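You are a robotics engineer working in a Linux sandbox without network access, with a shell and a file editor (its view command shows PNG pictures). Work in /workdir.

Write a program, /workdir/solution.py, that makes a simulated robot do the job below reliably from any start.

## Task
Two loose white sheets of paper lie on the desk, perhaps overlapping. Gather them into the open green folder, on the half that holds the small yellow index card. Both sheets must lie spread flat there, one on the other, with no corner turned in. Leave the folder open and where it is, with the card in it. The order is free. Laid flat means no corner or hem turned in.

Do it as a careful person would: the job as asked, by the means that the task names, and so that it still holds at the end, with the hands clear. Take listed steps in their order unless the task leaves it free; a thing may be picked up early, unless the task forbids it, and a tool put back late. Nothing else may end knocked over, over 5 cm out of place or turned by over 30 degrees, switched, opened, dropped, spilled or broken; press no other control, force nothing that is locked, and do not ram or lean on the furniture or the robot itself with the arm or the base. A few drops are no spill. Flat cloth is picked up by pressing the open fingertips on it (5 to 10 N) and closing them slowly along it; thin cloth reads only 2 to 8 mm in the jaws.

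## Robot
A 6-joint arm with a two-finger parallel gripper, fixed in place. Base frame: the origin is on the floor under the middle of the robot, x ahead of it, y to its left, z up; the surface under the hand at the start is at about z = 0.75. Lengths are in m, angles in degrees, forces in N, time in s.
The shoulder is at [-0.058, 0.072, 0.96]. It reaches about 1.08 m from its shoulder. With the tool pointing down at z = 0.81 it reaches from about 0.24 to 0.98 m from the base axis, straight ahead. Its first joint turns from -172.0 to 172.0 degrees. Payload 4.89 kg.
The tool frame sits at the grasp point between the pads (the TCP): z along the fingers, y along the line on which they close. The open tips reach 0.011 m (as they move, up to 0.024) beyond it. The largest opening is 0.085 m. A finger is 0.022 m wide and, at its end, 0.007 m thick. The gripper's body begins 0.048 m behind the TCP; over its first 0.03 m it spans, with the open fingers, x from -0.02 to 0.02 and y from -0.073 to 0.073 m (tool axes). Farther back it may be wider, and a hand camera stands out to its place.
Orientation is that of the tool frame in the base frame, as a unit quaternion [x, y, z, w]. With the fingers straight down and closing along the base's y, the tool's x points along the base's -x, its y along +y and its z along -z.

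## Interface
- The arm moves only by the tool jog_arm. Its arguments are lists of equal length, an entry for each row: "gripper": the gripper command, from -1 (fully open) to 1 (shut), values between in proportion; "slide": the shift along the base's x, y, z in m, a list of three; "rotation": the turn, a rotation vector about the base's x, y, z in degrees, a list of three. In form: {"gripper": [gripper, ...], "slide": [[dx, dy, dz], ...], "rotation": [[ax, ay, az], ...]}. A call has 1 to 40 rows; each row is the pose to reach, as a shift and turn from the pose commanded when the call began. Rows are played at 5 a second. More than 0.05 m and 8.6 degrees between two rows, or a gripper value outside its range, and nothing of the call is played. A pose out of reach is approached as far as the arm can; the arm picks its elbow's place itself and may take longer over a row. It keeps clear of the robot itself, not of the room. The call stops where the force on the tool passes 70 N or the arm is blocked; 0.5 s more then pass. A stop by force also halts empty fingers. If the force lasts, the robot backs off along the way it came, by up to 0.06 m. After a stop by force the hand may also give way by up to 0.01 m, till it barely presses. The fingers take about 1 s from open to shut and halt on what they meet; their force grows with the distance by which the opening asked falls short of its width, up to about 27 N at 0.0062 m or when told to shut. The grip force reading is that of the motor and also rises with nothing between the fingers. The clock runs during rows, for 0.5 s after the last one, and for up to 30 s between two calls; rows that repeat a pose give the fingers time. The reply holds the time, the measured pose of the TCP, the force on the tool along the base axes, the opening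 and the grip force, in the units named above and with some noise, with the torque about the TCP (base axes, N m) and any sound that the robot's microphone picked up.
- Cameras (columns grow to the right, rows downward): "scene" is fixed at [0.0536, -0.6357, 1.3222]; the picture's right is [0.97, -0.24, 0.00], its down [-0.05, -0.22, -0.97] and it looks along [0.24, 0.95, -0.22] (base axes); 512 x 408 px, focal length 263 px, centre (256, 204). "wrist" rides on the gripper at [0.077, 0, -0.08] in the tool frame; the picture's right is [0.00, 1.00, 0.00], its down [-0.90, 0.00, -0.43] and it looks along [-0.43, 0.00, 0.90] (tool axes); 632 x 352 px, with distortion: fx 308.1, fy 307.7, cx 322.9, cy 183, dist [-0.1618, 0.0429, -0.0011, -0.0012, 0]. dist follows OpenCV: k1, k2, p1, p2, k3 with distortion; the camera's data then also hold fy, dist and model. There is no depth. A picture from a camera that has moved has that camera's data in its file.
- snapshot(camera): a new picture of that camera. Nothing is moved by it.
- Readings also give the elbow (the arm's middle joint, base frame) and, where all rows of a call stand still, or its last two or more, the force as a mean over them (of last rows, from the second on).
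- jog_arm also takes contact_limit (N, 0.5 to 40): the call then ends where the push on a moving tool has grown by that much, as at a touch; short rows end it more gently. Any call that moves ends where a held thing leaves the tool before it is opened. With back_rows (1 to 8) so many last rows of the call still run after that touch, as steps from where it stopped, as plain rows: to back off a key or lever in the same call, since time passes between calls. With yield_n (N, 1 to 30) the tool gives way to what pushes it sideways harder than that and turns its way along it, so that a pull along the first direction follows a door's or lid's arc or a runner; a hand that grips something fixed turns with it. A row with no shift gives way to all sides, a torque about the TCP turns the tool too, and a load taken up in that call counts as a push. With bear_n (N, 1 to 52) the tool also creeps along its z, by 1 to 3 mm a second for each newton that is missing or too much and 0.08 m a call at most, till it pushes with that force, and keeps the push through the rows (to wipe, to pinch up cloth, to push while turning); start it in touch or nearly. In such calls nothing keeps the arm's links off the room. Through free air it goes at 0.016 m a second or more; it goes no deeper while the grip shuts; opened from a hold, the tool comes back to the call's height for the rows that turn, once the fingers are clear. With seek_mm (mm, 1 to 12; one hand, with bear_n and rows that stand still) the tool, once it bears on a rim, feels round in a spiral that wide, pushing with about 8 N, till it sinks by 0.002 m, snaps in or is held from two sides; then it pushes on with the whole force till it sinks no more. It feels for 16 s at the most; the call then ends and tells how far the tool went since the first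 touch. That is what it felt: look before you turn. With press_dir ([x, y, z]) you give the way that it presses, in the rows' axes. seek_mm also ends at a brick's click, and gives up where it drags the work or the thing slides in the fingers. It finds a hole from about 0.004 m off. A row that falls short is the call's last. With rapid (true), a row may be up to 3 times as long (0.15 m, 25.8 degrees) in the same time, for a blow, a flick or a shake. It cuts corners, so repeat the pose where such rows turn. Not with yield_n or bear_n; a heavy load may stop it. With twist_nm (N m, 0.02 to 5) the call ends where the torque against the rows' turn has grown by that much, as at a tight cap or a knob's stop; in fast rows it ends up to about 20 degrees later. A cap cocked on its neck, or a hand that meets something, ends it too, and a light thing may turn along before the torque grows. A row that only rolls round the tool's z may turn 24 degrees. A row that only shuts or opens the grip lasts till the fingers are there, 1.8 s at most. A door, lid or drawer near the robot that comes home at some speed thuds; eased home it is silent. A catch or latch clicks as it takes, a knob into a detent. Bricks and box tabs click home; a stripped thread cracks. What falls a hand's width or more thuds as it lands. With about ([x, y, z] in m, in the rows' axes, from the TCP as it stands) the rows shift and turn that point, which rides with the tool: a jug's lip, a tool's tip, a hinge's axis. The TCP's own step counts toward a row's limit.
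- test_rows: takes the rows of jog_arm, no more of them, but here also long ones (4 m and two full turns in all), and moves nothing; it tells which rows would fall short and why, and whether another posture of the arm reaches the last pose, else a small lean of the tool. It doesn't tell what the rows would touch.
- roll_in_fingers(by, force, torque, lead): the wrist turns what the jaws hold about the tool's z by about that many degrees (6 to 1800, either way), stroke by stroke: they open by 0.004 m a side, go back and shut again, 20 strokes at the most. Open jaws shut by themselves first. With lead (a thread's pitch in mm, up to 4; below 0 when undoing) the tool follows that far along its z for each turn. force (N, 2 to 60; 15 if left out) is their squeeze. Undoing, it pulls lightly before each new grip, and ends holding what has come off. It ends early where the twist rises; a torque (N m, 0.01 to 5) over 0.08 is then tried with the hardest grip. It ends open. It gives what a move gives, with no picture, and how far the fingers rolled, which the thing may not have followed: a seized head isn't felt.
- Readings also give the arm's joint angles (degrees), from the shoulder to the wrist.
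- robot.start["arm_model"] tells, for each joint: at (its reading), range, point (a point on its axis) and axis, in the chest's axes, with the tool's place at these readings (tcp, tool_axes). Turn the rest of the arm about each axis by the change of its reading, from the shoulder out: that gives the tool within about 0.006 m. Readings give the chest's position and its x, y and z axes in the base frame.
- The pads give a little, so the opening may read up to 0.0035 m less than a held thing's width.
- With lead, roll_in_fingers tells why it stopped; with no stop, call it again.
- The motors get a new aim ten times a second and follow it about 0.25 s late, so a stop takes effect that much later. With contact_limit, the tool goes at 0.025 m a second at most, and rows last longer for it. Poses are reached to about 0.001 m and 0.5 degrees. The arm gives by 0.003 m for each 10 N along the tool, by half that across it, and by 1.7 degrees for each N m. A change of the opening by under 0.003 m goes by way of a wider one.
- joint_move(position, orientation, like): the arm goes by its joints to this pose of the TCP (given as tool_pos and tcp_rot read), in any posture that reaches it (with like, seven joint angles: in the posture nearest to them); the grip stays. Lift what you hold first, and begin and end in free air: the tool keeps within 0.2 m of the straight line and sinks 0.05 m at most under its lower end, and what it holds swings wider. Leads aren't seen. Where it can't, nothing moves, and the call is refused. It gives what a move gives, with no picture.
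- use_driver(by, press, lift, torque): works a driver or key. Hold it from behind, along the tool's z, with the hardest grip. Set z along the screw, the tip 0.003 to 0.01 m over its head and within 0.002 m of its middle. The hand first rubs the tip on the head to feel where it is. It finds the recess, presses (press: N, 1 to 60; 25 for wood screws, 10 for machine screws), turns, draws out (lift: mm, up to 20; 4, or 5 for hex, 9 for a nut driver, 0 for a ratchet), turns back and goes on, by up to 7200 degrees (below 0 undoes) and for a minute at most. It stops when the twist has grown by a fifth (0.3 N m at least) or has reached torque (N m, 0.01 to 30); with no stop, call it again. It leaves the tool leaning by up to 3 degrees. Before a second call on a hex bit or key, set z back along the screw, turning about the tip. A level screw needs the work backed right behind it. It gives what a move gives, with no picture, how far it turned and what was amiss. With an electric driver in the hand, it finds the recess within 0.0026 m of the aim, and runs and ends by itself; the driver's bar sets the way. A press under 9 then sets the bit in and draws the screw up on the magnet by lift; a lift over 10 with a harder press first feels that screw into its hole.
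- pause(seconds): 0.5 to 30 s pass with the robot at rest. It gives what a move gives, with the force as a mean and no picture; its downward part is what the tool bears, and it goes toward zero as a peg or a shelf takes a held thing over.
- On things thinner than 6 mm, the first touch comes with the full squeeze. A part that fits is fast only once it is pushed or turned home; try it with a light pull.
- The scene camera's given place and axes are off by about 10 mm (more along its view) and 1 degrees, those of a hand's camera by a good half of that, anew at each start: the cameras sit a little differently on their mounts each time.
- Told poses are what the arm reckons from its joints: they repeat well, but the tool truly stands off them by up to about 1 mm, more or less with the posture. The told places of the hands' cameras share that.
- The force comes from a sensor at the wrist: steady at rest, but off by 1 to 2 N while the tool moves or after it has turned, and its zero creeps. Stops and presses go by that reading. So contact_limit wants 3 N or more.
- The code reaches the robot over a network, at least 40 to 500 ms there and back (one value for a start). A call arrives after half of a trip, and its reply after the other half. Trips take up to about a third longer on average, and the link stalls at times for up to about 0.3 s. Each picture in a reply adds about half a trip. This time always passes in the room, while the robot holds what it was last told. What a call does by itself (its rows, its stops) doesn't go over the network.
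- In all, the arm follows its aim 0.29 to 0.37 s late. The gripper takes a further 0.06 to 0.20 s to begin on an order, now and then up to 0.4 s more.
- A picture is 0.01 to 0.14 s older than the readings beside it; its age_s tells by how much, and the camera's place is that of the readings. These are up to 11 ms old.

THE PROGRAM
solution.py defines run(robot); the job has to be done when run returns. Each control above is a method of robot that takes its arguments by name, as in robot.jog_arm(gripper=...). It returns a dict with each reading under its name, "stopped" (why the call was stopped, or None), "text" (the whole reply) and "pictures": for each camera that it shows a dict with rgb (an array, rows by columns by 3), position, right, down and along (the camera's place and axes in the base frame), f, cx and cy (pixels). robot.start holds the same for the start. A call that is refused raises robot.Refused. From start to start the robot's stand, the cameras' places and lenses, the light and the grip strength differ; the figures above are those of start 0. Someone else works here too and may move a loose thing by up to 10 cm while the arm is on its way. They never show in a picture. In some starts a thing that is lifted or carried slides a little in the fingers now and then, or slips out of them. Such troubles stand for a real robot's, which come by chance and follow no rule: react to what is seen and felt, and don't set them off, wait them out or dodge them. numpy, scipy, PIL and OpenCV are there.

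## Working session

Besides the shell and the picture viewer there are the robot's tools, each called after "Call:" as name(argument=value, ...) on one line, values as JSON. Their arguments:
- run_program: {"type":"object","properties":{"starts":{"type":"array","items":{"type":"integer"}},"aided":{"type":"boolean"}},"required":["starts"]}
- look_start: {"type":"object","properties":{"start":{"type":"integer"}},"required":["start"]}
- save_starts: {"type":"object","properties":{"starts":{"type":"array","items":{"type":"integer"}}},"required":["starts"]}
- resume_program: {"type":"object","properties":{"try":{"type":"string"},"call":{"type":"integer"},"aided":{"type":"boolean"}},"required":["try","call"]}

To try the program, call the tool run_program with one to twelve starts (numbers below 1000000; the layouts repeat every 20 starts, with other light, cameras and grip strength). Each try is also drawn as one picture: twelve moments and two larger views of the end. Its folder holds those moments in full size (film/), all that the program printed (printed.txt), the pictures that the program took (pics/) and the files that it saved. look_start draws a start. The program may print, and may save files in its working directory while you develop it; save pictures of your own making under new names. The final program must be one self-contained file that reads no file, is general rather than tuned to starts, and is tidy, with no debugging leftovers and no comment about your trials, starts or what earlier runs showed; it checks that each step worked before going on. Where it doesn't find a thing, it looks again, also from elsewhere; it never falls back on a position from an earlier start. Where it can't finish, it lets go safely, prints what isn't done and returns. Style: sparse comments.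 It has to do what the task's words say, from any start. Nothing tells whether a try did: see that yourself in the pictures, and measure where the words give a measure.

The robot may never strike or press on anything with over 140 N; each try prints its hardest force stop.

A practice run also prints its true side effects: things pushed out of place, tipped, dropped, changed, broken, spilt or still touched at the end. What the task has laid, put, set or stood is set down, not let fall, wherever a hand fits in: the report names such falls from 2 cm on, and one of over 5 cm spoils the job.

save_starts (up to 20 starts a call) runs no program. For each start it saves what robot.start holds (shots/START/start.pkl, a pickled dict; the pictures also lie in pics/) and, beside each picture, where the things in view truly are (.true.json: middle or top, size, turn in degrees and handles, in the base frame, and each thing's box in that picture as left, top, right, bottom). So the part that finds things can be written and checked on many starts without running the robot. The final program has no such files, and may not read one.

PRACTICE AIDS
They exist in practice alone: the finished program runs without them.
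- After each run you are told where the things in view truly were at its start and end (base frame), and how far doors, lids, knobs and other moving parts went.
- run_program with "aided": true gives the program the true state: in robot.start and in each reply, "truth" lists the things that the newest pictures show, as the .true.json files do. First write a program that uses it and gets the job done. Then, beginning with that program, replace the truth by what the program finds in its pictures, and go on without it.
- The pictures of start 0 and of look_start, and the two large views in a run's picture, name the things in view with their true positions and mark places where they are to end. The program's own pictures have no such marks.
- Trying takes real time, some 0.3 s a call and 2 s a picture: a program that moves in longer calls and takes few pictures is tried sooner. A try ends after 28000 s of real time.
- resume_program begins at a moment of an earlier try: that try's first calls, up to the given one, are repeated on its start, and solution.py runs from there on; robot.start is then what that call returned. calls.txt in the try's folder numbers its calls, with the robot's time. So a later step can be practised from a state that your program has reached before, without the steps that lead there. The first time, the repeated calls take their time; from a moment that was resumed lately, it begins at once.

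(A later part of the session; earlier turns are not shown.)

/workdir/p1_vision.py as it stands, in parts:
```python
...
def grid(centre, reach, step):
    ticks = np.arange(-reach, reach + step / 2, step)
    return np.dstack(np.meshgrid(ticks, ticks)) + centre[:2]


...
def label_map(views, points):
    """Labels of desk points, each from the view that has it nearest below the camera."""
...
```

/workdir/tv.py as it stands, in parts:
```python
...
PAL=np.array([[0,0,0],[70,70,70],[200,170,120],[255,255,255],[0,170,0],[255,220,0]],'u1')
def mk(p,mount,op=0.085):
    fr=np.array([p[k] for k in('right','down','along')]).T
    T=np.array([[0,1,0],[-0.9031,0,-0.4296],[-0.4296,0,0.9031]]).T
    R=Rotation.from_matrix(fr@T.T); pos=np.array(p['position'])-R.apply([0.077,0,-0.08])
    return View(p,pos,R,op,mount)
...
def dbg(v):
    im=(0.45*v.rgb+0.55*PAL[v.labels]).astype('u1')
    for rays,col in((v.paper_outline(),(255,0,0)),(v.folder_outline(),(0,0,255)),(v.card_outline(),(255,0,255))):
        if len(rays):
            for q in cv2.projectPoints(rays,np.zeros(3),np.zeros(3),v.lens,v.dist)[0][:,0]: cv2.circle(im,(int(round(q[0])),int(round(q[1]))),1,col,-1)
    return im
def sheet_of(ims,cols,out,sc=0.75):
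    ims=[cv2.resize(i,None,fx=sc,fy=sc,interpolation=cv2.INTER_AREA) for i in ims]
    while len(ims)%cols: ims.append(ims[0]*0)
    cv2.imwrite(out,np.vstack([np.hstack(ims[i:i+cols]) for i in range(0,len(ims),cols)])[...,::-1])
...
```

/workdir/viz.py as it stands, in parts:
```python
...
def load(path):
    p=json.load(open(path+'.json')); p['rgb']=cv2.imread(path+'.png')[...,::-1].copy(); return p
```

View /workdir/pics/a.png

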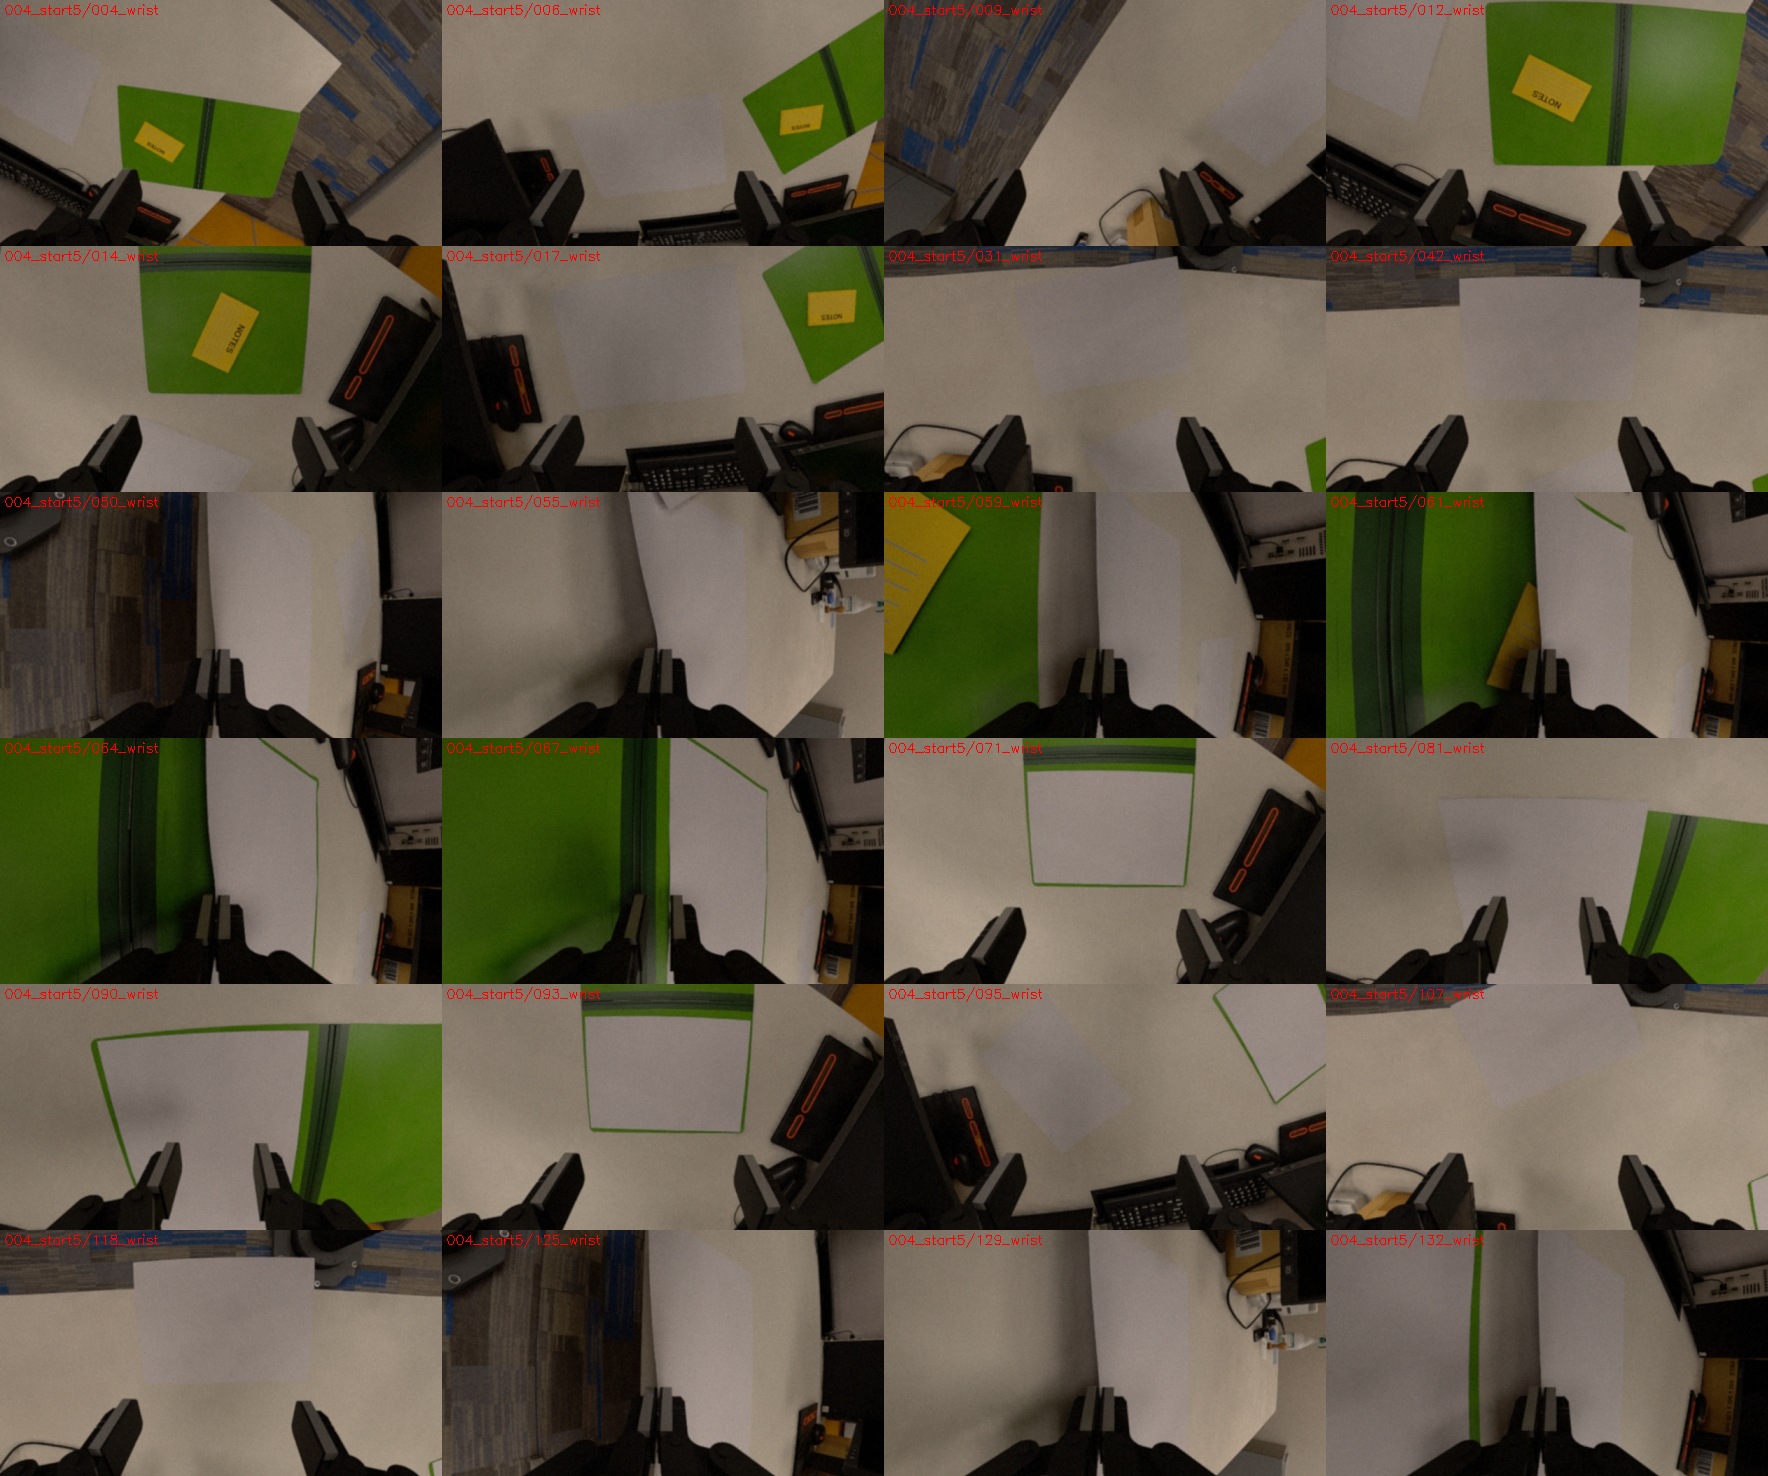

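```bash
cd /workdir && ls && cat p1_vision.py
```

```text
col.py
e1.py
e2.py
e3.py
explib.py
k2.py
kin.py
mont.py
p1_vision.py
pics
runs
shots
show.py
solution.py
start0
tv.py
viz.py
"""Gather two loose sheets into the open folder, on the half that holds the index card.

Pinching creases paper, so each sheet is slid over the desk's edge, taken by the overhang
and drawn onto the folder with that edge lifted. A flat thing's pose is (x, y, heading);
a sheet's heading runs along its short side, the folder's from its spine towards the card.
"""
from itertools import combinations_with_replacement

import cv2
import numpy as np
from scipy import ndimage
from scipy.optimize import least_squares
from scipy.spatial.transform import Rotation

UP = np.array([0.0, 0.0, 1.0])
DESK_Z = 0.75
SHEET = np.array([0.105, 0.1485])  # half sides of A4
PAPER_TINT = 0.042  # paper is bluer than the desk by about twice this, in log colour
HIDDEN, OTHER, DESK, PAPER, GREEN, CARD = range(6)


class Trouble(Exception):
    """A step did not work; the desk has to be looked at afresh."""


# ---------- plane geometry ----------

def unit(heading):
    return np.array([np.cos(np.radians(heading)), np.sin(np.radians(heading))])


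def heading_of(vector):
    return np.degrees(np.arctan2(vector[1], vector[0]))


def nearest_angle(angle, reference, period=360.0):
    return reference + (angle - reference + period / 2) % period - period / 2


def axes(pose):
    return np.array([unit(pose[2]), unit(pose[2] + 90)])


def to_local(pose, points):
    return (np.asarray(points)[..., :2] - pose[:2]) @ axes(pose).T


def to_world(pose, points):
    return np.asarray(points) @ axes(pose) + pose[:2]


def shifted(pose, along=0.0, across=0.0, turn=0.0):
    return np.append(to_world(pose, [along, across]), pose[2] + turn)


def outside(pose, half, points):
    """Signed distance of points from a rectangle, negative inside."""
    return (np.abs(to_local(pose, points)) - half).max(-1)


def corners(pose, half=SHEET):
    return to_world(pose, np.array([[1, 1], [-1, 1], [-1, -1], [1, -1]]) * half)


def apart(a, b):
    """How far the corners of a sheet at pose a are from those of one at pose b."""
    b = np.append(b[:2], nearest_angle(b[2], a[2], 180))
    return np.linalg.norm(corners(a) - corners(b), axis=1).max()


def grid(centre, reach, step):
    ticks = np.arange(-reach, reach + step / 2, step)
    return np.dstack(np.meshgrid(ticks, ticks)) + centre[:2]


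def robust_fit(residuals, start, scales=(0.008, 0.003, 0.001), step=None):
    for scale in scales:
        start = least_squares(residuals, start, loss='cauchy', f_scale=scale, x_scale=step, max_nfev=40).x
    return start


# ---------- pictures ----------

def opened(mask, size):
    kernel = cv2.getStructuringElement(cv2.MORPH_ELLIPSE, (size, size))
    return cv2.morphologyEx(mask.astype(np.uint8), cv2.MORPH_OPEN, kernel) > 0


def grown(mask, by):
    kernel = cv2.getStructuringElement(cv2.MORPH_ELLIPSE, (2 * by + 1, 2 * by + 1))
    return cv2.dilate(mask.astype(np.uint8), kernel) > 0


def sample(image, pixels):
    return ndimage.map_coordinates(image, [pixels[..., 1], pixels[..., 0]], order=1, mode='nearest')


class View:
    """A wrist picture with its pixels sorted into desk, paper, folder and card."""

    def __init__(self, picture, tool_pos, tool_rot, opening, mount):
        self.mount = mount  # shared correction of the camera's place and axes, in the camera's frame
        self.position = np.array(picture['position'], float)
        self.frame = np.array([picture[k] for k in ('right', 'down', 'along')], float).T
        self.lens = np.array([[picture['f'], 0, picture['cx']],
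                              [0, picture.get('fy', picture['f']), picture['cy']], [0, 0, 1]])
        self.dist = np.array(picture.get('dist', np.zeros(5)), float)
        self.rgb = np.asarray(picture['rgb'], np.float32)
        self.labels = self.classify(self.finger_mask(tool_pos, tool_rot, opening))

    def rays(self, pixels):
        if not len(pixels):
            return np.zeros((0, 3))
        flat = cv2.undistortPointsIter(np.asarray(pixels, float).reshape(-1, 1, 2), self.lens, self.dist,
                                       None, None, (cv2.TERM_CRITERIA_COUNT, 20, 0))[:, 0]
        return np.column_stack([flat, np.ones(len(flat))])

    def camera(self, mount=None):
        mount = self.mount if mount is None else mount
        return self.position + self.frame @ mount[:3], self.frame @ Rotation.from_rotvec(mount[3:]).as_matrix()

    def on_desk(self, rays, height=0.001, mount=None):
        position, frame = self.camera(mount)
        ways = rays @ frame.T
        return position[:2] + ways[:, :2] * ((position[2] - DESK_Z - height) / np.maximum(-ways[:, 2], 0.02))[:, None]

    def labels_at(self, points):
        position, frame = self.camera()
        seen = (np.insert(points, 2, DESK_Z, axis=-1) - position) @ frame
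        x, y = np.moveaxis(seen[..., :2] / np.maximum(seen[..., 2:], 1e-3), -1, 0)
        k1, k2, p1, p2, k3 = self.dist
        r2 = np.minimum(x * x + y * y, 4.0)
        gain = 1 + r2 * (k1 + r2 * (k2 + r2 * k3))
        col = self.lens[0, 0] * (x * gain + 2 * p1 * x * y + p2 * (r2 + 2 * x * x)) + self.lens[0, 2]
        row = self.lens[1, 1] * (y * gain + 2 * p2 * x * y + p1 * (r2 + 2 * y * y)) + self.lens[1, 2]
        found = ndimage.map_coordinates(self.labels, [row, col], order=0, cval=HIDDEN)
        return np.where(r2 < 3.0, found, HIDDEN)

    def finger_mask(self, tool_pos, tool_rot, opening):
        rows, cols = self.rgb.shape[:2]
        pixels = np.dstack(np.meshgrid(np.arange(0, cols, 4), np.arange(0, rows, 4))) + 1.5
        ways = tool_rot.inv().apply(self.rays(pixels.reshape(-1, 2)) @ self.frame.T)
        origin = tool_rot.inv().apply(self.position - tool_pos)
        hit = np.zeros(len(ways), bool)
        for side in (-0.018, -0.006, 0.006, 0.018):
            _, y, z = (origin + ways * ((side - origin[0]) / np.minimum(ways[:, 0], -1e-3))[:, None]).T
            out = np.abs(y) - opening / 2
            hit |= (z < 0.036 - 0.15 * opening) & (out > -0.007) & (out < 0.026 + np.maximum(-z, 0))
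        return cv2.resize(hit.reshape(pixels.shape[:2]).astype(np.uint8), (cols, rows)) > 0

    def classify(self, fingers):
        rgb = cv2.GaussianBlur(self.rgb, (0, 0), 1.0) + 2
        pale = (rgb.max(2) < 1.6 * rgb.min(2)) & ~fingers
        level = np.percentile(rgb.mean(2)[pale], 90) if pale.any() else 255.0
        light = opened(pale & (rgb.mean(2) > 0.6 * level), 7)
        log = np.log(cv2.GaussianBlur(rgb, (0, 0), 1.2))
        tint = log[..., 2] - log[..., :2].mean(2)
        labels = np.full(light.shape, OTHER, np.uint8)
        core = ~grown(~light, 5)
        if core.any():
            desk_tint = np.percentile(tint[core], 15)
            desk_tint = np.median(tint[core & (tint < desk_tint + PAPER_TINT)])
            white = np.median(rgb[core & (np.abs(tint - desk_tint) < PAPER_TINT)], axis=0)
            r, g, b = np.moveaxis(rgb / white, -1, 0)
            green = (g > 1.15 * r) & (g > 1.15 * b) & (g > 0.15)
            paper = opened(light & (np.abs(tint - desk_tint - 2.5 * PAPER_TINT) < 1.5 * PAPER_TINT), 7)
            desk = light & (np.abs(tint - desk_tint) < PAPER_TINT)
            labels[desk & ~(grown(paper, 3) & grown(green, 3))] = DESK
            labels[paper] = PAPER
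            labels[green] = GREEN
            labels[opened(~green & (g > 2.2 * b) & (g > 0.78 * r) & (g > 0.5), 3)] = CARD
        labels[fingers] = HIDDEN
        return labels

    def outline(self, mask, channels, beside=None):
        """Rays to the sub-pixel outline of a mask; each point uses the first channel with a clear step."""
        contours = cv2.findContours(mask.astype(np.uint8), cv2.RETR_EXTERNAL, cv2.CHAIN_APPROX_NONE)[0]
        contours = [c[:, 0].astype(float) for c in contours if len(c) > 60]
        if not contours:
            return np.zeros((0, 3))
        points = np.vstack([ndimage.uniform_filter1d(c, 5, axis=0, mode='wrap')[::3] for c in contours])
        along = np.vstack([(np.roll(c, -6, 0) - np.roll(c, 6, 0))[::3] for c in contours])
        along /= np.linalg.norm(along, axis=1, keepdims=True) + 1e-9
        out = along[:, ::-1] * [-1, 1]
        rows, cols = mask.shape
        beyond = points + 6 * out
        keep = (beyond > 1).all(1) & (beyond < [cols - 2, rows - 2]).all(1)
        keep &= sample(grown(self.labels == HIDDEN, 3).astype(np.float32), points) == 0
        if beside is not None:
            keep &= sample(beside.astype(np.float32), beyond) > 0.5
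        steps = np.arange(-5, 7.1, 0.5)
        pixels = (points[:, None, None] + out[:, None, None] * steps[:, None, None]
                  + along[:, None, None] * np.arange(-3, 4)[:, None])
        offset = np.full(len(points), np.nan)
        for image, least in channels:
            profile = sample(image, pixels).mean(2)
            peak = profile[:, :11].argmax(1)
            high = np.sort(profile[:, :11], 1)[:, -4:].mean(1)
            low = np.sort(profile[:, 11:], 1)[:, :4].mean(1)
            share = np.clip(((profile.T - low) / np.maximum(high - low, 1e-6) - 0.25) / 0.5, 0, 1).T
            share[np.arange(len(steps)) < peak[:, None]] = 1
            clear = np.isnan(offset) & (high - low > least)
            offset[clear] = (steps[0] + 0.5 * (np.minimum.accumulate(share, 1).sum(1) - 0.5))[clear]
        keep &= ~np.isnan(offset)
        return self.rays((points + out * offset[:, None])[keep])

    def paper_outline(self):
        log = np.log(self.rgb + 2)
        blue = self.rgb[..., 2] / max(np.percentile(self.rgb[..., 2], 90), 1)
        return self.outline(self.labels == PAPER, [(blue, 0.22), (log[..., 2] - log[..., :2].mean(2), PAPER_TINT)])

    def folder_outline(self):
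        r, g, b = np.moveaxis(self.rgb, -1, 0)
        mask = cv2.morphologyEx((self.labels >= GREEN).astype(np.uint8), cv2.MORPH_CLOSE, np.ones((5, 5)))
        return self.outline(mask, [(g - (r + b) / 2, 20)], beside=~grown(self.labels >= PAPER, 1))

    def card_outline(self):
        mask = ndimage.binary_fill_holes(self.labels == CARD)
        return self.outline(mask, [(self.rgb[..., 0] - self.rgb[..., 1], 20)], beside=self.labels == GREEN)

    def desk_outline(self):
        mask = grown(self.labels >= DESK, 2)
        mask = ~grown(~mask, 2)
        grey = self.rgb.mean(2)
        return self.outline(opened(mask, 15), [(grey / max(np.percentile(grey, 90), 1), 0.15)])


def label_map(views, points):
    """Labels of desk points, each from the view that has it nearest below the camera."""
    labels = np.full(points.shape[:-1], HIDDEN, np.uint8)
    best = np.full(labels.shape, np.inf)
    for view in views:
        found = view.labels_at(points)
        rank = np.linalg.norm(points - view.position[:2], axis=-1) + 10 * (found == OTHER)
        better = (found != HIDDEN) & (rank < best)
        labels[better], best[better] = found[better], rank[better]
    return labels


# ---------- finding things ----------

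def blobs(mask, points, least_area, step):
    """Bounding rectangles (pose, half sides) of the mask's blobs, long side first."""
    numbered, count = ndimage.label(mask)
    for number in 1 + np.flatnonzero(np.bincount(numbered.ravel())[1:] * step ** 2 > least_area):
        centre, size, angle = cv2.minAreaRect(points[numbered == number].astype(np.float32))
        yield np.array([*centre, angle + 90 * (size[1] > size[0])]), np.sort(size)[::-1] / 2


def find_folder(views, base):
    """Rough (pose, half sides) of the open folder and of the card in it, or None."""
    step = 0.004
    points = grid(base, 1.2, step)
    labels = label_map(views, points)
    green = ndimage.binary_closing(labels >= GREEN, iterations=5)
    for folder, half in blobs(opened(green, 5), points, 0.09, step):
        inside = outside(folder, half, points) < 0
        if (labels[outside(folder, half + 0.01, points) < 0] == HIDDEN).mean() > 0.03 or green[inside].mean() < 0.6:
            continue
        for card in blobs(inside & ndimage.binary_closing(labels == CARD, iterations=2), points, 0.003, step):
            folder[2] += 180 * (to_local(folder, card[0])[0] < 0)
            return (folder, half), card
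    return None


def fit_folder(view, guess, half):
    """Pose of the folder near the guess, or None where its outline isn't there."""
    points = view.on_desk(view.folder_outline())
    points = points[outside(guess, half, points) < 0.15]
    if len(points) < 80:
        return None
    pose = robust_fit(lambda p: outside(p, half, points), guess, (0.05, 0.01, 0.003, 0.001), [0.01, 0.01, 3])
    local = np.abs(to_local(pose, points)) - half
    on_edge = (np.abs(local) < 0.003) & (local.max(1) < 0.003)[:, None]
    return pose if on_edge.sum(0).min() > 20 and on_edge.any(1).mean() > 0.5 else None


def calibrate(views, folder, card):
    """Camera correction, folder and card that make the views agree; None if they don't."""
    outlines = [(v, v.folder_outline(), v.card_outline()) for v in views]
    outlines = [(v, f[np.abs(outside(*folder, v.on_desk(f))) < 0.03], c[np.abs(outside(*card, v.on_desk(c))) < 0.03])
                for v, f, c in outlines]

    def gaps(x):
        return np.concatenate([g for v, f, c in outlines for g in (
            outside(x[6:9], x[9:11], v.on_desk(f, 0.001, x[:6])),
            outside(x[11:14], x[14:16], v.on_desk(c, 0.003, x[:6])))])

    step = np.array([0.005] * 3 + [0.009] * 3 + [0.01, 0.01, 3, 0.01, 0.01] * 2)
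    x = robust_fit(lambda x: np.append(gaps(x), 0.0005 * x[:6] / step[:6]),
                   np.concatenate([np.zeros(6), *folder, *card]), step=step)
    if np.percentile(np.abs(gaps(x)), 75) > 0.0012 or (np.abs(x[:6]) > 4 * step[:6]).any():
        return None
    return x[:6], (x[6:9], x[9:11]), (x[11:14], x[14:16])


def find_front_edge(views, base):
    """The desk's edge that faces the robot: the pose of its point nearest the base, heading inward."""
    points = np.vstack([v.on_desk(v.desk_outline(), 0.0) for v in views]) - base
    points = points[np.linalg.norm(points, axis=1) < 0.9]
    area = grid(base, 0.9, 0.02)
    surface = area[opened(label_map(views, area) >= DESK, 5)] - base
    if len(surface) < 100:
        return None
    best, votes = None, 40
    for heading in np.arange(0, 360, 1.0):
        depth, near = points @ unit(heading), np.percentile(surface @ unit(heading), 1)
        for offset in np.arange(near - 0.05, near + 0.01, 0.005) if near > 0.15 else ():
            count = (np.abs(depth - offset) < 0.006).sum()
            if count > votes:
                best, votes = np.array([offset, heading]), count
    if best is None:
        return None
    points = points[np.abs(points @ unit(best[1]) - best[0]) < 0.015]
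    offset, heading = robust_fit(lambda p: points @ unit(p[1]) - p[0], best, (0.003, 0.001), [0.01, 1])
    return np.append(base + offset * unit(heading), nearest_angle(heading, 0))


def sheet_candidates(score, points, step):
    """Poses at which a sheet fits well into the paper and along its outline."""
    found = []
    window = grid(np.zeros(2), step * round(0.2 / step), step)
    for heading in np.arange(0, 180, 3.0):
        distance = outside(np.array([0, 0, heading]), SHEET, window)
        kernel = np.where(distance < 0, 1.0, -0.7 * (distance < 0.012)).astype(np.float32)
        fit = cv2.filter2D(score, -1, kernel, borderType=cv2.BORDER_CONSTANT)
        peaks = (fit == ndimage.maximum_filter(fit, 7)) & (fit * step ** 2 > 0.02)
        found += [(f, np.append(p, heading)) for f, p in zip(fit[peaks], points[peaks])]
    kept = []
    for _, pose in sorted(found, key=lambda item: -item[0])[:400]:
        if len(kept) < 20 and all(apart(pose, other) > 0.03 for other in kept):
            kept.append(pose)
    return kept


def find_sheets(views, centre, guesses=()):
    """Two sheet poses whose union explains the paper in view, or None. Unseen sheets keep their guess."""
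    step = 0.005
    points = grid(centre, 0.7, step)
    labels = label_map(views, points)
    paper, bare = labels == PAPER, np.isin(labels, (DESK, GREEN, CARD))
    score = (paper - 1.5 * bare).astype(np.float32)
    options = list(guesses) + sheet_candidates(score, points, step)
    if not options:
        return None
    covers = [outside(pose, SHEET, points) < 0 for pose in options]

    def merit(pair):
        price = sum(0.0008 for i in set(pair) if i >= len(guesses))
        return score[covers[pair[0]] | covers[pair[1]]].sum() * step ** 2 - price + 1e-4 * (pair[0] != pair[1])

    pair = max(combinations_with_replacement(range(len(options)), 2), key=merit)
    start = np.concatenate([options[i] for i in pair])
    edge = np.vstack([v.on_desk(v.paper_outline()) for v in views])

    def gaps(x, at):
        return np.minimum(outside(x[:3], SHEET, at), outside(x[3:], SHEET, at))

    edge = edge[np.abs(gaps(start, edge)) < 0.03]
    steps = np.array([0.01, 0.01, 3] * 2)
    x = robust_fit(lambda x: np.append(gaps(x, edge), 0.0004 * (x - start) / steps), start, step=steps)
    distance = gaps(x, points)
    wrong = opened((paper & (distance > 0.006) & (distance < 0.08)) | (bare & (distance < -0.006)), 2)
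    if len(edge) < 40 or wrong.sum() * step ** 2 > 0.0012:
        return None
    return [x[:3], x[3:]]


def seen_share(views, pose):
    points = to_world(pose, grid(np.zeros(2), 0.95, 0.1).reshape(-1, 2) * SHEET)
    return (label_map(views, points) == PAPER).mean()
```

```bash
cd /workdir && cat tv.py && cat explib.py && cat e3.py && cat kin.py
```

```text
import pickle,sys,time
from p1_vision import *
PAL=np.array([[0,0,0],[70,70,70],[200,170,120],[255,255,255],[0,170,0],[255,220,0]],'u1')
def mk(p,mount,op=0.085):
    fr=np.array([p[k] for k in('right','down','along')]).T
    T=np.array([[0,1,0],[-0.9031,0,-0.4296],[-0.4296,0,0.9031]]).T
    R=Rotation.from_matrix(fr@T.T); pos=np.array(p['position'])-R.apply([0.077,0,-0.08])
    return View(p,pos,R,op,mount)
def tpose(t):
    c=np.array(t['own_corners']); e=c[1]-c[0]+c[2]-c[3]
    return np.append(c.mean(0)[:2],heading_of(e))
def dbg(v):
    im=(0.45*v.rgb+0.55*PAL[v.labels]).astype('u1')
    for rays,col in((v.paper_outline(),(255,0,0)),(v.folder_outline(),(0,0,255)),(v.card_outline(),(255,0,255))):
        if len(rays):
            for q in cv2.projectPoints(rays,np.zeros(3),np.zeros(3),v.lens,v.dist)[0][:,0]: cv2.circle(im,(int(round(q[0])),int(round(q[1]))),1,col,-1)
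    return im
def sheet_of(ims,cols,out,sc=0.75):
    ims=[cv2.resize(i,None,fx=sc,fy=sc,interpolation=cv2.INTER_AREA) for i in ims]
    while len(ims)%cols: ims.append(ims[0]*0)
    cv2.imwrite(out,np.vstack([np.hstack(ims[i:i+cols]) for i in range(0,len(ims),cols)])[...,::-1])
if __name__=='__main__':
    base=np.array([0.06,0]); ims=[]
    for s in (2,5,16,0,7,13):
        TR=pickle.load(open(f'runs/004_start{s}/tr.pkl','rb')); mount=np.zeros(6)
        t0=time.time()
        V=[mk(p,mount) for tag,p,tr in TR[:5]]
        F=[t for t in TR[3][2] if t['name']=='open folder'][0]
        f=find_folder(V[:3],base); print(s,'rough',f[0][0].round(3),f[0][1].round(3),f[1][1].round(3))
        c=calibrate([V[0],V[1],V[3],V[4]],*f)
        mount[:]=c[0]; print('  mount',(c[0][:3]*1000).round(1),np.degrees(c[0][3:]).round(2),'folder',c[1][0].round(4),c[1][1].round(4),'true half centre in folder frame',to_local(c[1][0],F['top']).round(4),'card',c[2][0].round(4),c[2][1].round(4))
        print('  edge',find_front_edge(V[:3],base).round(4),'t',round(time.time()-t0,1))
        if s in (2,5,16):
          for k,(tag,p,tr) in enumerate(TR):
            if tag in('fan35','sheets','staged','overhang','laid','laid2'):
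                v=mk(p,mount); T=[tpose(t) for t in tr if t['name']=='sheet of paper']
                r=find_sheets([v],v.position[:2],[] if tag=='fan35' else [t+[0.004,-0.003,1] for t in T])
                print('   ',tag,None if r is None else [(round(min(apart(t,x) for x in r)*1000,1),round(seen_share([v],t),2)) for t in T], (fit_folder(v,c[1][0],c[1][1])-c[1][0]).round(4) if 'laid' in tag else '')
        if s in(5,16): ims+=[dbg(mk(TR[k][1],mount,0.085 if k not in(10,) else 0)) for k in (0,1,2,3,7,10,14,17)]
    sheet_of(ims,4,'pics/a.png')
import numpy as np, cv2, time, json, pickle
from scipy.spatial.transform import Rotation as Rot

def down(yaw, tilt=0.0):
    """tool pointing down; camera looks towards heading yaw; tilt>0 turns the view towards straight down"""
    return Rot.from_euler('z', yaw, degrees=True) * Rot.from_euler('y', 180 + tilt, degrees=True)

class Arm:
    def __init__(s, robot):
        s.r = robot; s.last = robot.start
        s.p = np.array(robot.start['tool_pos']); s.R = Rot.from_quat(robot.start['tcp_rot'])
        s.g = -1.0 if robot.start['opening'] > 0.08 else 1.0
    def sync(s):
        s.p = np.array(s.last['tool_pos']); s.R = Rot.from_quat(s.last['tcp_rot'])
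    def rows(s, poses, **kw):
        r = s.r.jog_arm(gripper=[float(g) for _,_,g in poses], slide=[(np.array(p)-s.p).tolist() for p,_,_ in poses],
            rotation=[(R*s.R.inv()).as_rotvec(degrees=True).tolist() for _,R,_ in poses], **kw)
        s.last = r; s.p, s.R, s.g = np.array(poses[-1][0],float), poses[-1][1], poses[-1][2]
        if r['stopped'] or kw: s.sync()
        return r
    def move(s, p=None, R=None, g=None, step=0.04, turn=7.0, hold=0, n=None, **kw):
        p = s.p.copy() if p is None else np.array(p, float); R = s.R if R is None else R; g = s.g if g is None else g
        rv = (R*s.R.inv()).as_rotvec()
        n = n or int(max(1, np.ceil(np.linalg.norm(p-s.p)/step), np.ceil(np.degrees(np.linalg.norm(rv))/turn)))
        poses = [(s.p+(p-s.p)*t, Rot.from_rotvec(rv*t)*s.R, s.g+(g-s.g)*t) for t in np.arange(1, n+1)/n]
        poses += [poses[-1]]*hold
        for i in range(0, len(poses), 40):
            r = s.rows(poses[i:i+40], **kw)
            if r['stopped']: break
        return r
def brief(tag, r):
    print(tag, 't=%.1f'%r['time'], r['tool_pos'], 'F', r['force'], 'open', r['opening'], 'ff', r['finger_force'], 'stop', r['stopped'], list(r.get('pictures',{})))
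def sheets(r):
    return [t for t in r.get('truth', []) if t['name']=='sheet of paper']
def tell(r):
    for t in r.get('truth', []):
        if t['name']=='sheet of paper': print('    sheet', {k:v for k,v in t.items() if k not in('name','box','corners')})
        elif t['name'] in('index card','green folder'): print('    ',t['name'],t['centre'],t['yaw'])
def hd(a): return np.array([np.cos(np.radians(a)), np.sin(np.radians(a)), 0.0])
Z = np.array([0,0,1.0])
def slant(heading, pitch, side=1):
    z = hd(heading)*np.cos(np.radians(pitch)) - Z*np.sin(np.radians(pitch))
    x = side*hd(heading+90)
    return Rot.from_matrix(np.column_stack([x, np.cross(z,x), z]))
def snap(robot, both=False):
    r = robot.snapshot(camera='wrist')
    if both: r = robot.snapshot(camera='scene')
    tell(r); return r
def press(a, xy, yaw, g, f=4):
    a.move([xy[0],xy[1],0.85], down(yaw), g=g)
    a.move([xy[0],xy[1],0.785], hold=1)
    r = a.move([xy[0],xy[1],0.755], step=0.004, contact_limit=3); brief('touch', r)
    r = a.move(n=3, bear_n=f); brief('bear', r)
def grasp(h, pitch=45, skew=25):
    return slant(h, pitch, 1) * Rot.from_euler('y', skew, degrees=True)
LOG = open('log.txt', 'w'); TR = []
def log(*a): print(*a, file=LOG, flush=True)
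def brief(tag, r): log(tag, 't=%.1f'%r['time'], r['tool_pos'], 'F', r['force'], 'op', r['opening'], r['finger_force'], 'j', r.get('joint angles'), r['stopped'] or '')
def pose(t):
    c = np.array(t['own_corners']); e = c[3]-c[0]+c[2]-c[1]
    return c.mean(0), np.degrees(np.arctan2(e[1], e[0]))
STATE = {}
def snap(robot, tag=''):
    r = robot.snapshot(camera='wrist')
    TR.append((tag, r['pictures']['wrist'], r['truth'])); pickle.dump(TR, open('tr.pkl','wb'))
    s = tag
    for t in r['truth']:
        if t['name']=='sheet of paper':
            c, y = pose(t); s += ' | sheet %.4f %.4f %.1f top %.3f op %.2f'%(c[0], c[1], y, t['top_z'], t['lies_open'])
        elif t['name']=='index card': s += ' | card %s %s'%(t['centre'], t['yaw'])
        elif t['name']=='open folder': s += ' | fold %s %s'%(t['top'], t['yaw']); STATE['f'] = t
    log('  ', s); return r
def wrap(a, m=180): return (a+m/2) % m - m/2
def look(robot, a, c, yaw, h, tag, tilt=10):
    R = down(yaw, tilt); ray = R.apply([-np.sin(np.radians(15)), 0, np.cos(np.radians(15))])
    cam = np.array([c[0], c[1], 0.75]) + ray*h/ray[2]
    r = a.move(cam - R.apply([0.077,0,-0.08]), R, g=-1, hold=2); brief('look', r)
    return snap(robot, tag)
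def near(r, c):
    return min((pose(t) for t in sheets(r)), key=lambda p: np.linalg.norm(p[0][:2]-c[:2]))
def press(a, xy, yaw, g, f=4):
    a.move([xy[0],xy[1],0.85], down(yaw), g=g)
    a.move([xy[0],xy[1],0.785], hold=1)
    r = a.move([xy[0],xy[1],0.755], step=0.004, contact_limit=3); brief('touch', r)
    r = a.move(n=3, bear_n=f); brief('bear', r)
def lift(a, dz=0.1):
    a.move(a.p+Z*0.01, n=2); a.move(a.p+Z*dz)
def run(robot):
    a = Arm(robot); base = np.array([0.06,0,0])
    a.move([a.p[0], a.p[1], 1.2])
    for az in (80, 35, -10):
        r = a.move(base+hd(az)*0.5+Z*1.2, down(az), hold=2); brief('fan', r); snap(robot, 'fan%d'%az)
    F = np.array(STATE['f']['top']); fy = STATE['f']['yaw']
    n, t = hd(45), hd(-45); e = F@n - 0.4625; T = base@t + 0.40
    look(robot, a, F, fy+90, 0.40, 'folder0'); look(robot, a, F, fy, 0.40, 'folder1')
    for k in range(2):
        r = look(robot, a, F+hd(-41)*(0.44+0.1*k), 45, 0.50, 'sheets')
        c, y = sorted((pose(s) for s in sheets(r) if np.linalg.norm(pose(s)[0]-F)>0.1), key=lambda p: p[0]@t)[0]
        y = 45+wrap(y-45)
        press(a, c, y, 0.0); z = a.p[2]
        r = a.move(n*(e+0.17)+t*(c@t+0.03)+Z*z, step=0.02, bear_n=4); brief('drag', r)
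        r = a.move(n*(e+0.15)+t*T+Z*z, down(-45), step=0.02, turn=5, bear_n=4); brief('drag', r)
        lift(a)
        r = look(robot, a, n*(e+0.12)+t*T, 45, 0.40, 'staged')
        c, y = near(r, n*(e+0.15)+t*T); y = -45+wrap(y+45)
        press(a, c, y+90, 0.0); z = a.p[2]
        r = a.move(n*(e+0.105-0.045)+t*T+Z*z, down(45), step=0.01, bear_n=4); brief('drag', r)
        lift(a)
        r = look(robot, a, n*(e+0.05)+t*T, 45, 0.36, 'overhang')
        c, y = near(r, n*(e+0.06)+t*T); h = 45+wrap(y+90-45); u = hd(h); c[2] = 0.75
        m = c - u*0.105
        R = grasp(h)
        a.move(m-u*0.07+Z*0.12, R, g=-0.2)
        r = a.move(m-u*0.055+Z*0.008, hold=1); brief('pre', r)
        r = a.move(m+u*0.022+Z*0.008, step=0.012, hold=1); brief('in', r)
        r = a.move(m+u*0.022+Z*0.045, step=0.008); brief('scoop', r)
        r = a.move(m+u*0.008+Z*0.042, g=1, n=8, hold=3); brief('shut', r); snap(robot, 'shut')
        zc = 0.80
        r = a.move(n*(e+0.08)+t*T+Z*zc, step=0.015); brief('carry', r)
        r = a.move(n*(e+0.17)+t*(T-0.08)+Z*zc, grasp(-40), step=0.015, turn=4); brief('carry', r); snap(robot, 'turned')
        r = a.move(n*(e+0.20)+t*(F@t+0.24)+Z*zc, grasp(-35), step=0.02); brief('carry', r)
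        u = hd(fy); v = hd(fy+90); G = np.array([F[0],F[1],0]) - u*(0.105-0.008)
        r = a.move(G+u*0.22-v*0.08+Z*0.81, grasp(fy), step=0.02, turn=4); brief('entry', r); snap(robot, 'entry')
        r = a.move(G+u*0.03+Z*0.80, step=0.012); brief('pull', r); snap(robot, 'pull')
        r = a.move(G+Z*0.786, step=0.006, hold=1); brief('down', r); snap(robot, 'down')
        r = a.move(g=0.7, n=3, hold=2); brief('open', r)
        r = a.move(a.p-u*0.05+Z*0.008, step=0.008); brief('back', r); snap(robot, 'back')
        a.move(a.p+Z*0.15)
        look(robot, a, F, fy, 0.40, 'laid')
        for d, dy in ((u*0.015-v*0.01, 3), (-u*0.015+v*0.01, -3)):
            p = F - v*0.10
            press(a, p, fy+90, 0.0, 3)
            r = a.move(a.p+d, down(fy+90+dy), n=6, bear_n=3); brief('nudge', r)
            lift(a); snap(robot, 'nudged')
        look(robot, a, F, fy, 0.40, 'laid2')
import pickle, numpy as np
from explib import *
from scipy.optimize import least_squares
d=pickle.load(open('shots/2/start.pkl','rb')); M=d['arm_model']; C=np.array(d['chest position'])
IDX=[0,1,3,4,5,6]
def fk(q,allp=False):
    R=Rot.identity(); t=np.zeros(3); pts=[]
    for qi,i in zip(q,IDX):
        p=R.apply(M['point'][i])+t; ax=R.apply(M['axis'][i]); pts.append(p+C)
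        r=Rot.from_rotvec(ax/np.linalg.norm(ax)*np.radians(qi-M['at'][i]))
        R=r*R; t=r.apply(t-p)+p
    P=R.apply(M['tcp'])+t+C; RR=R*Rot.from_matrix(np.array(M['tool_axes']).T)
    return (P,RR,pts) if allp else (P,RR)
def ik(p,R,q0):
    def f(q):
        P,RR=fk(q); return np.r_[(P-p)*5,(RR*R.inv()).as_rotvec()]
    s=least_squares(f,q0); return s.x,s.cost
def path(keys,q0,n=8):
    q=np.array(q0,float)
    for (p0,h0,pi0,s),(p1,h1,pi1,_) in zip(keys,keys[1:]):
        for t in np.linspace(0,1,n):
            q,c=ik(np.array(p0)*(1-t)+np.array(p1)*t,slant(h0*(1-t)+h1*t,pi0*(1-t)+pi1*t,s),q)
        P,_,pts=fk(q,True)
        print(np.round(P,2),np.round(q),'%.0e'%c,'w1',np.round(pts[3],2),np.round(pts[4],2),'w2',np.round(pts[5],2))
if __name__=='__main__':
  n,t=hd(45),hd(-45)
  for T in (0.45,0.38):
    for s in (1,-1):
        print('pull',T,s)
        e=n*0.26+t*T+Z*0.79
        path([(e,45,45,s),(e,45,45,s),(n*0.40+t*T+Z*0.79,45,45,s),(n*0.42+t*0.15+Z*0.79,45,45,s),([0.38,0.45,0.8],-19,45,s),([0.48,0.58,0.8],-19,45,s),([0.28,0.71,0.785],-19,45,s)],[-70,9,135,119,51,-37 if s==1 else 143])
  print('short')
  path([(e,45,45,1),(e,45,45,1),(n*0.40+t*T+Z*1.0,45,45,1),([0.38,0.45,1.0],71,45,1),([0.33,0.55,0.785],71,45,1)],[-70,9,135,119,51,-37])
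```

```bash
cd /workdir && cat > tv0.py <<'E'
from tv import *
base=np.array([0.06,0]); ims=[]
for s in (2,5,16):
    TR=pickle.load(open(f'runs/004_start{s}/tr.pkl','rb')); mount=np.zeros(6)
    V=[mk(p,mount) for tag,p,tr in TR[:4]]
    ims+=[dbg(v) for v in V]
    if s==2:
        pts=grid(base,1.2,0.004); L=label_map(V[:3],pts); cv2.imwrite('pics/b.png',PAL[L][::-1,:,::-1])
sheet_of(ims,4,'pics/a.png')
E
python3 tv0.py
```

```text
(no output)
```

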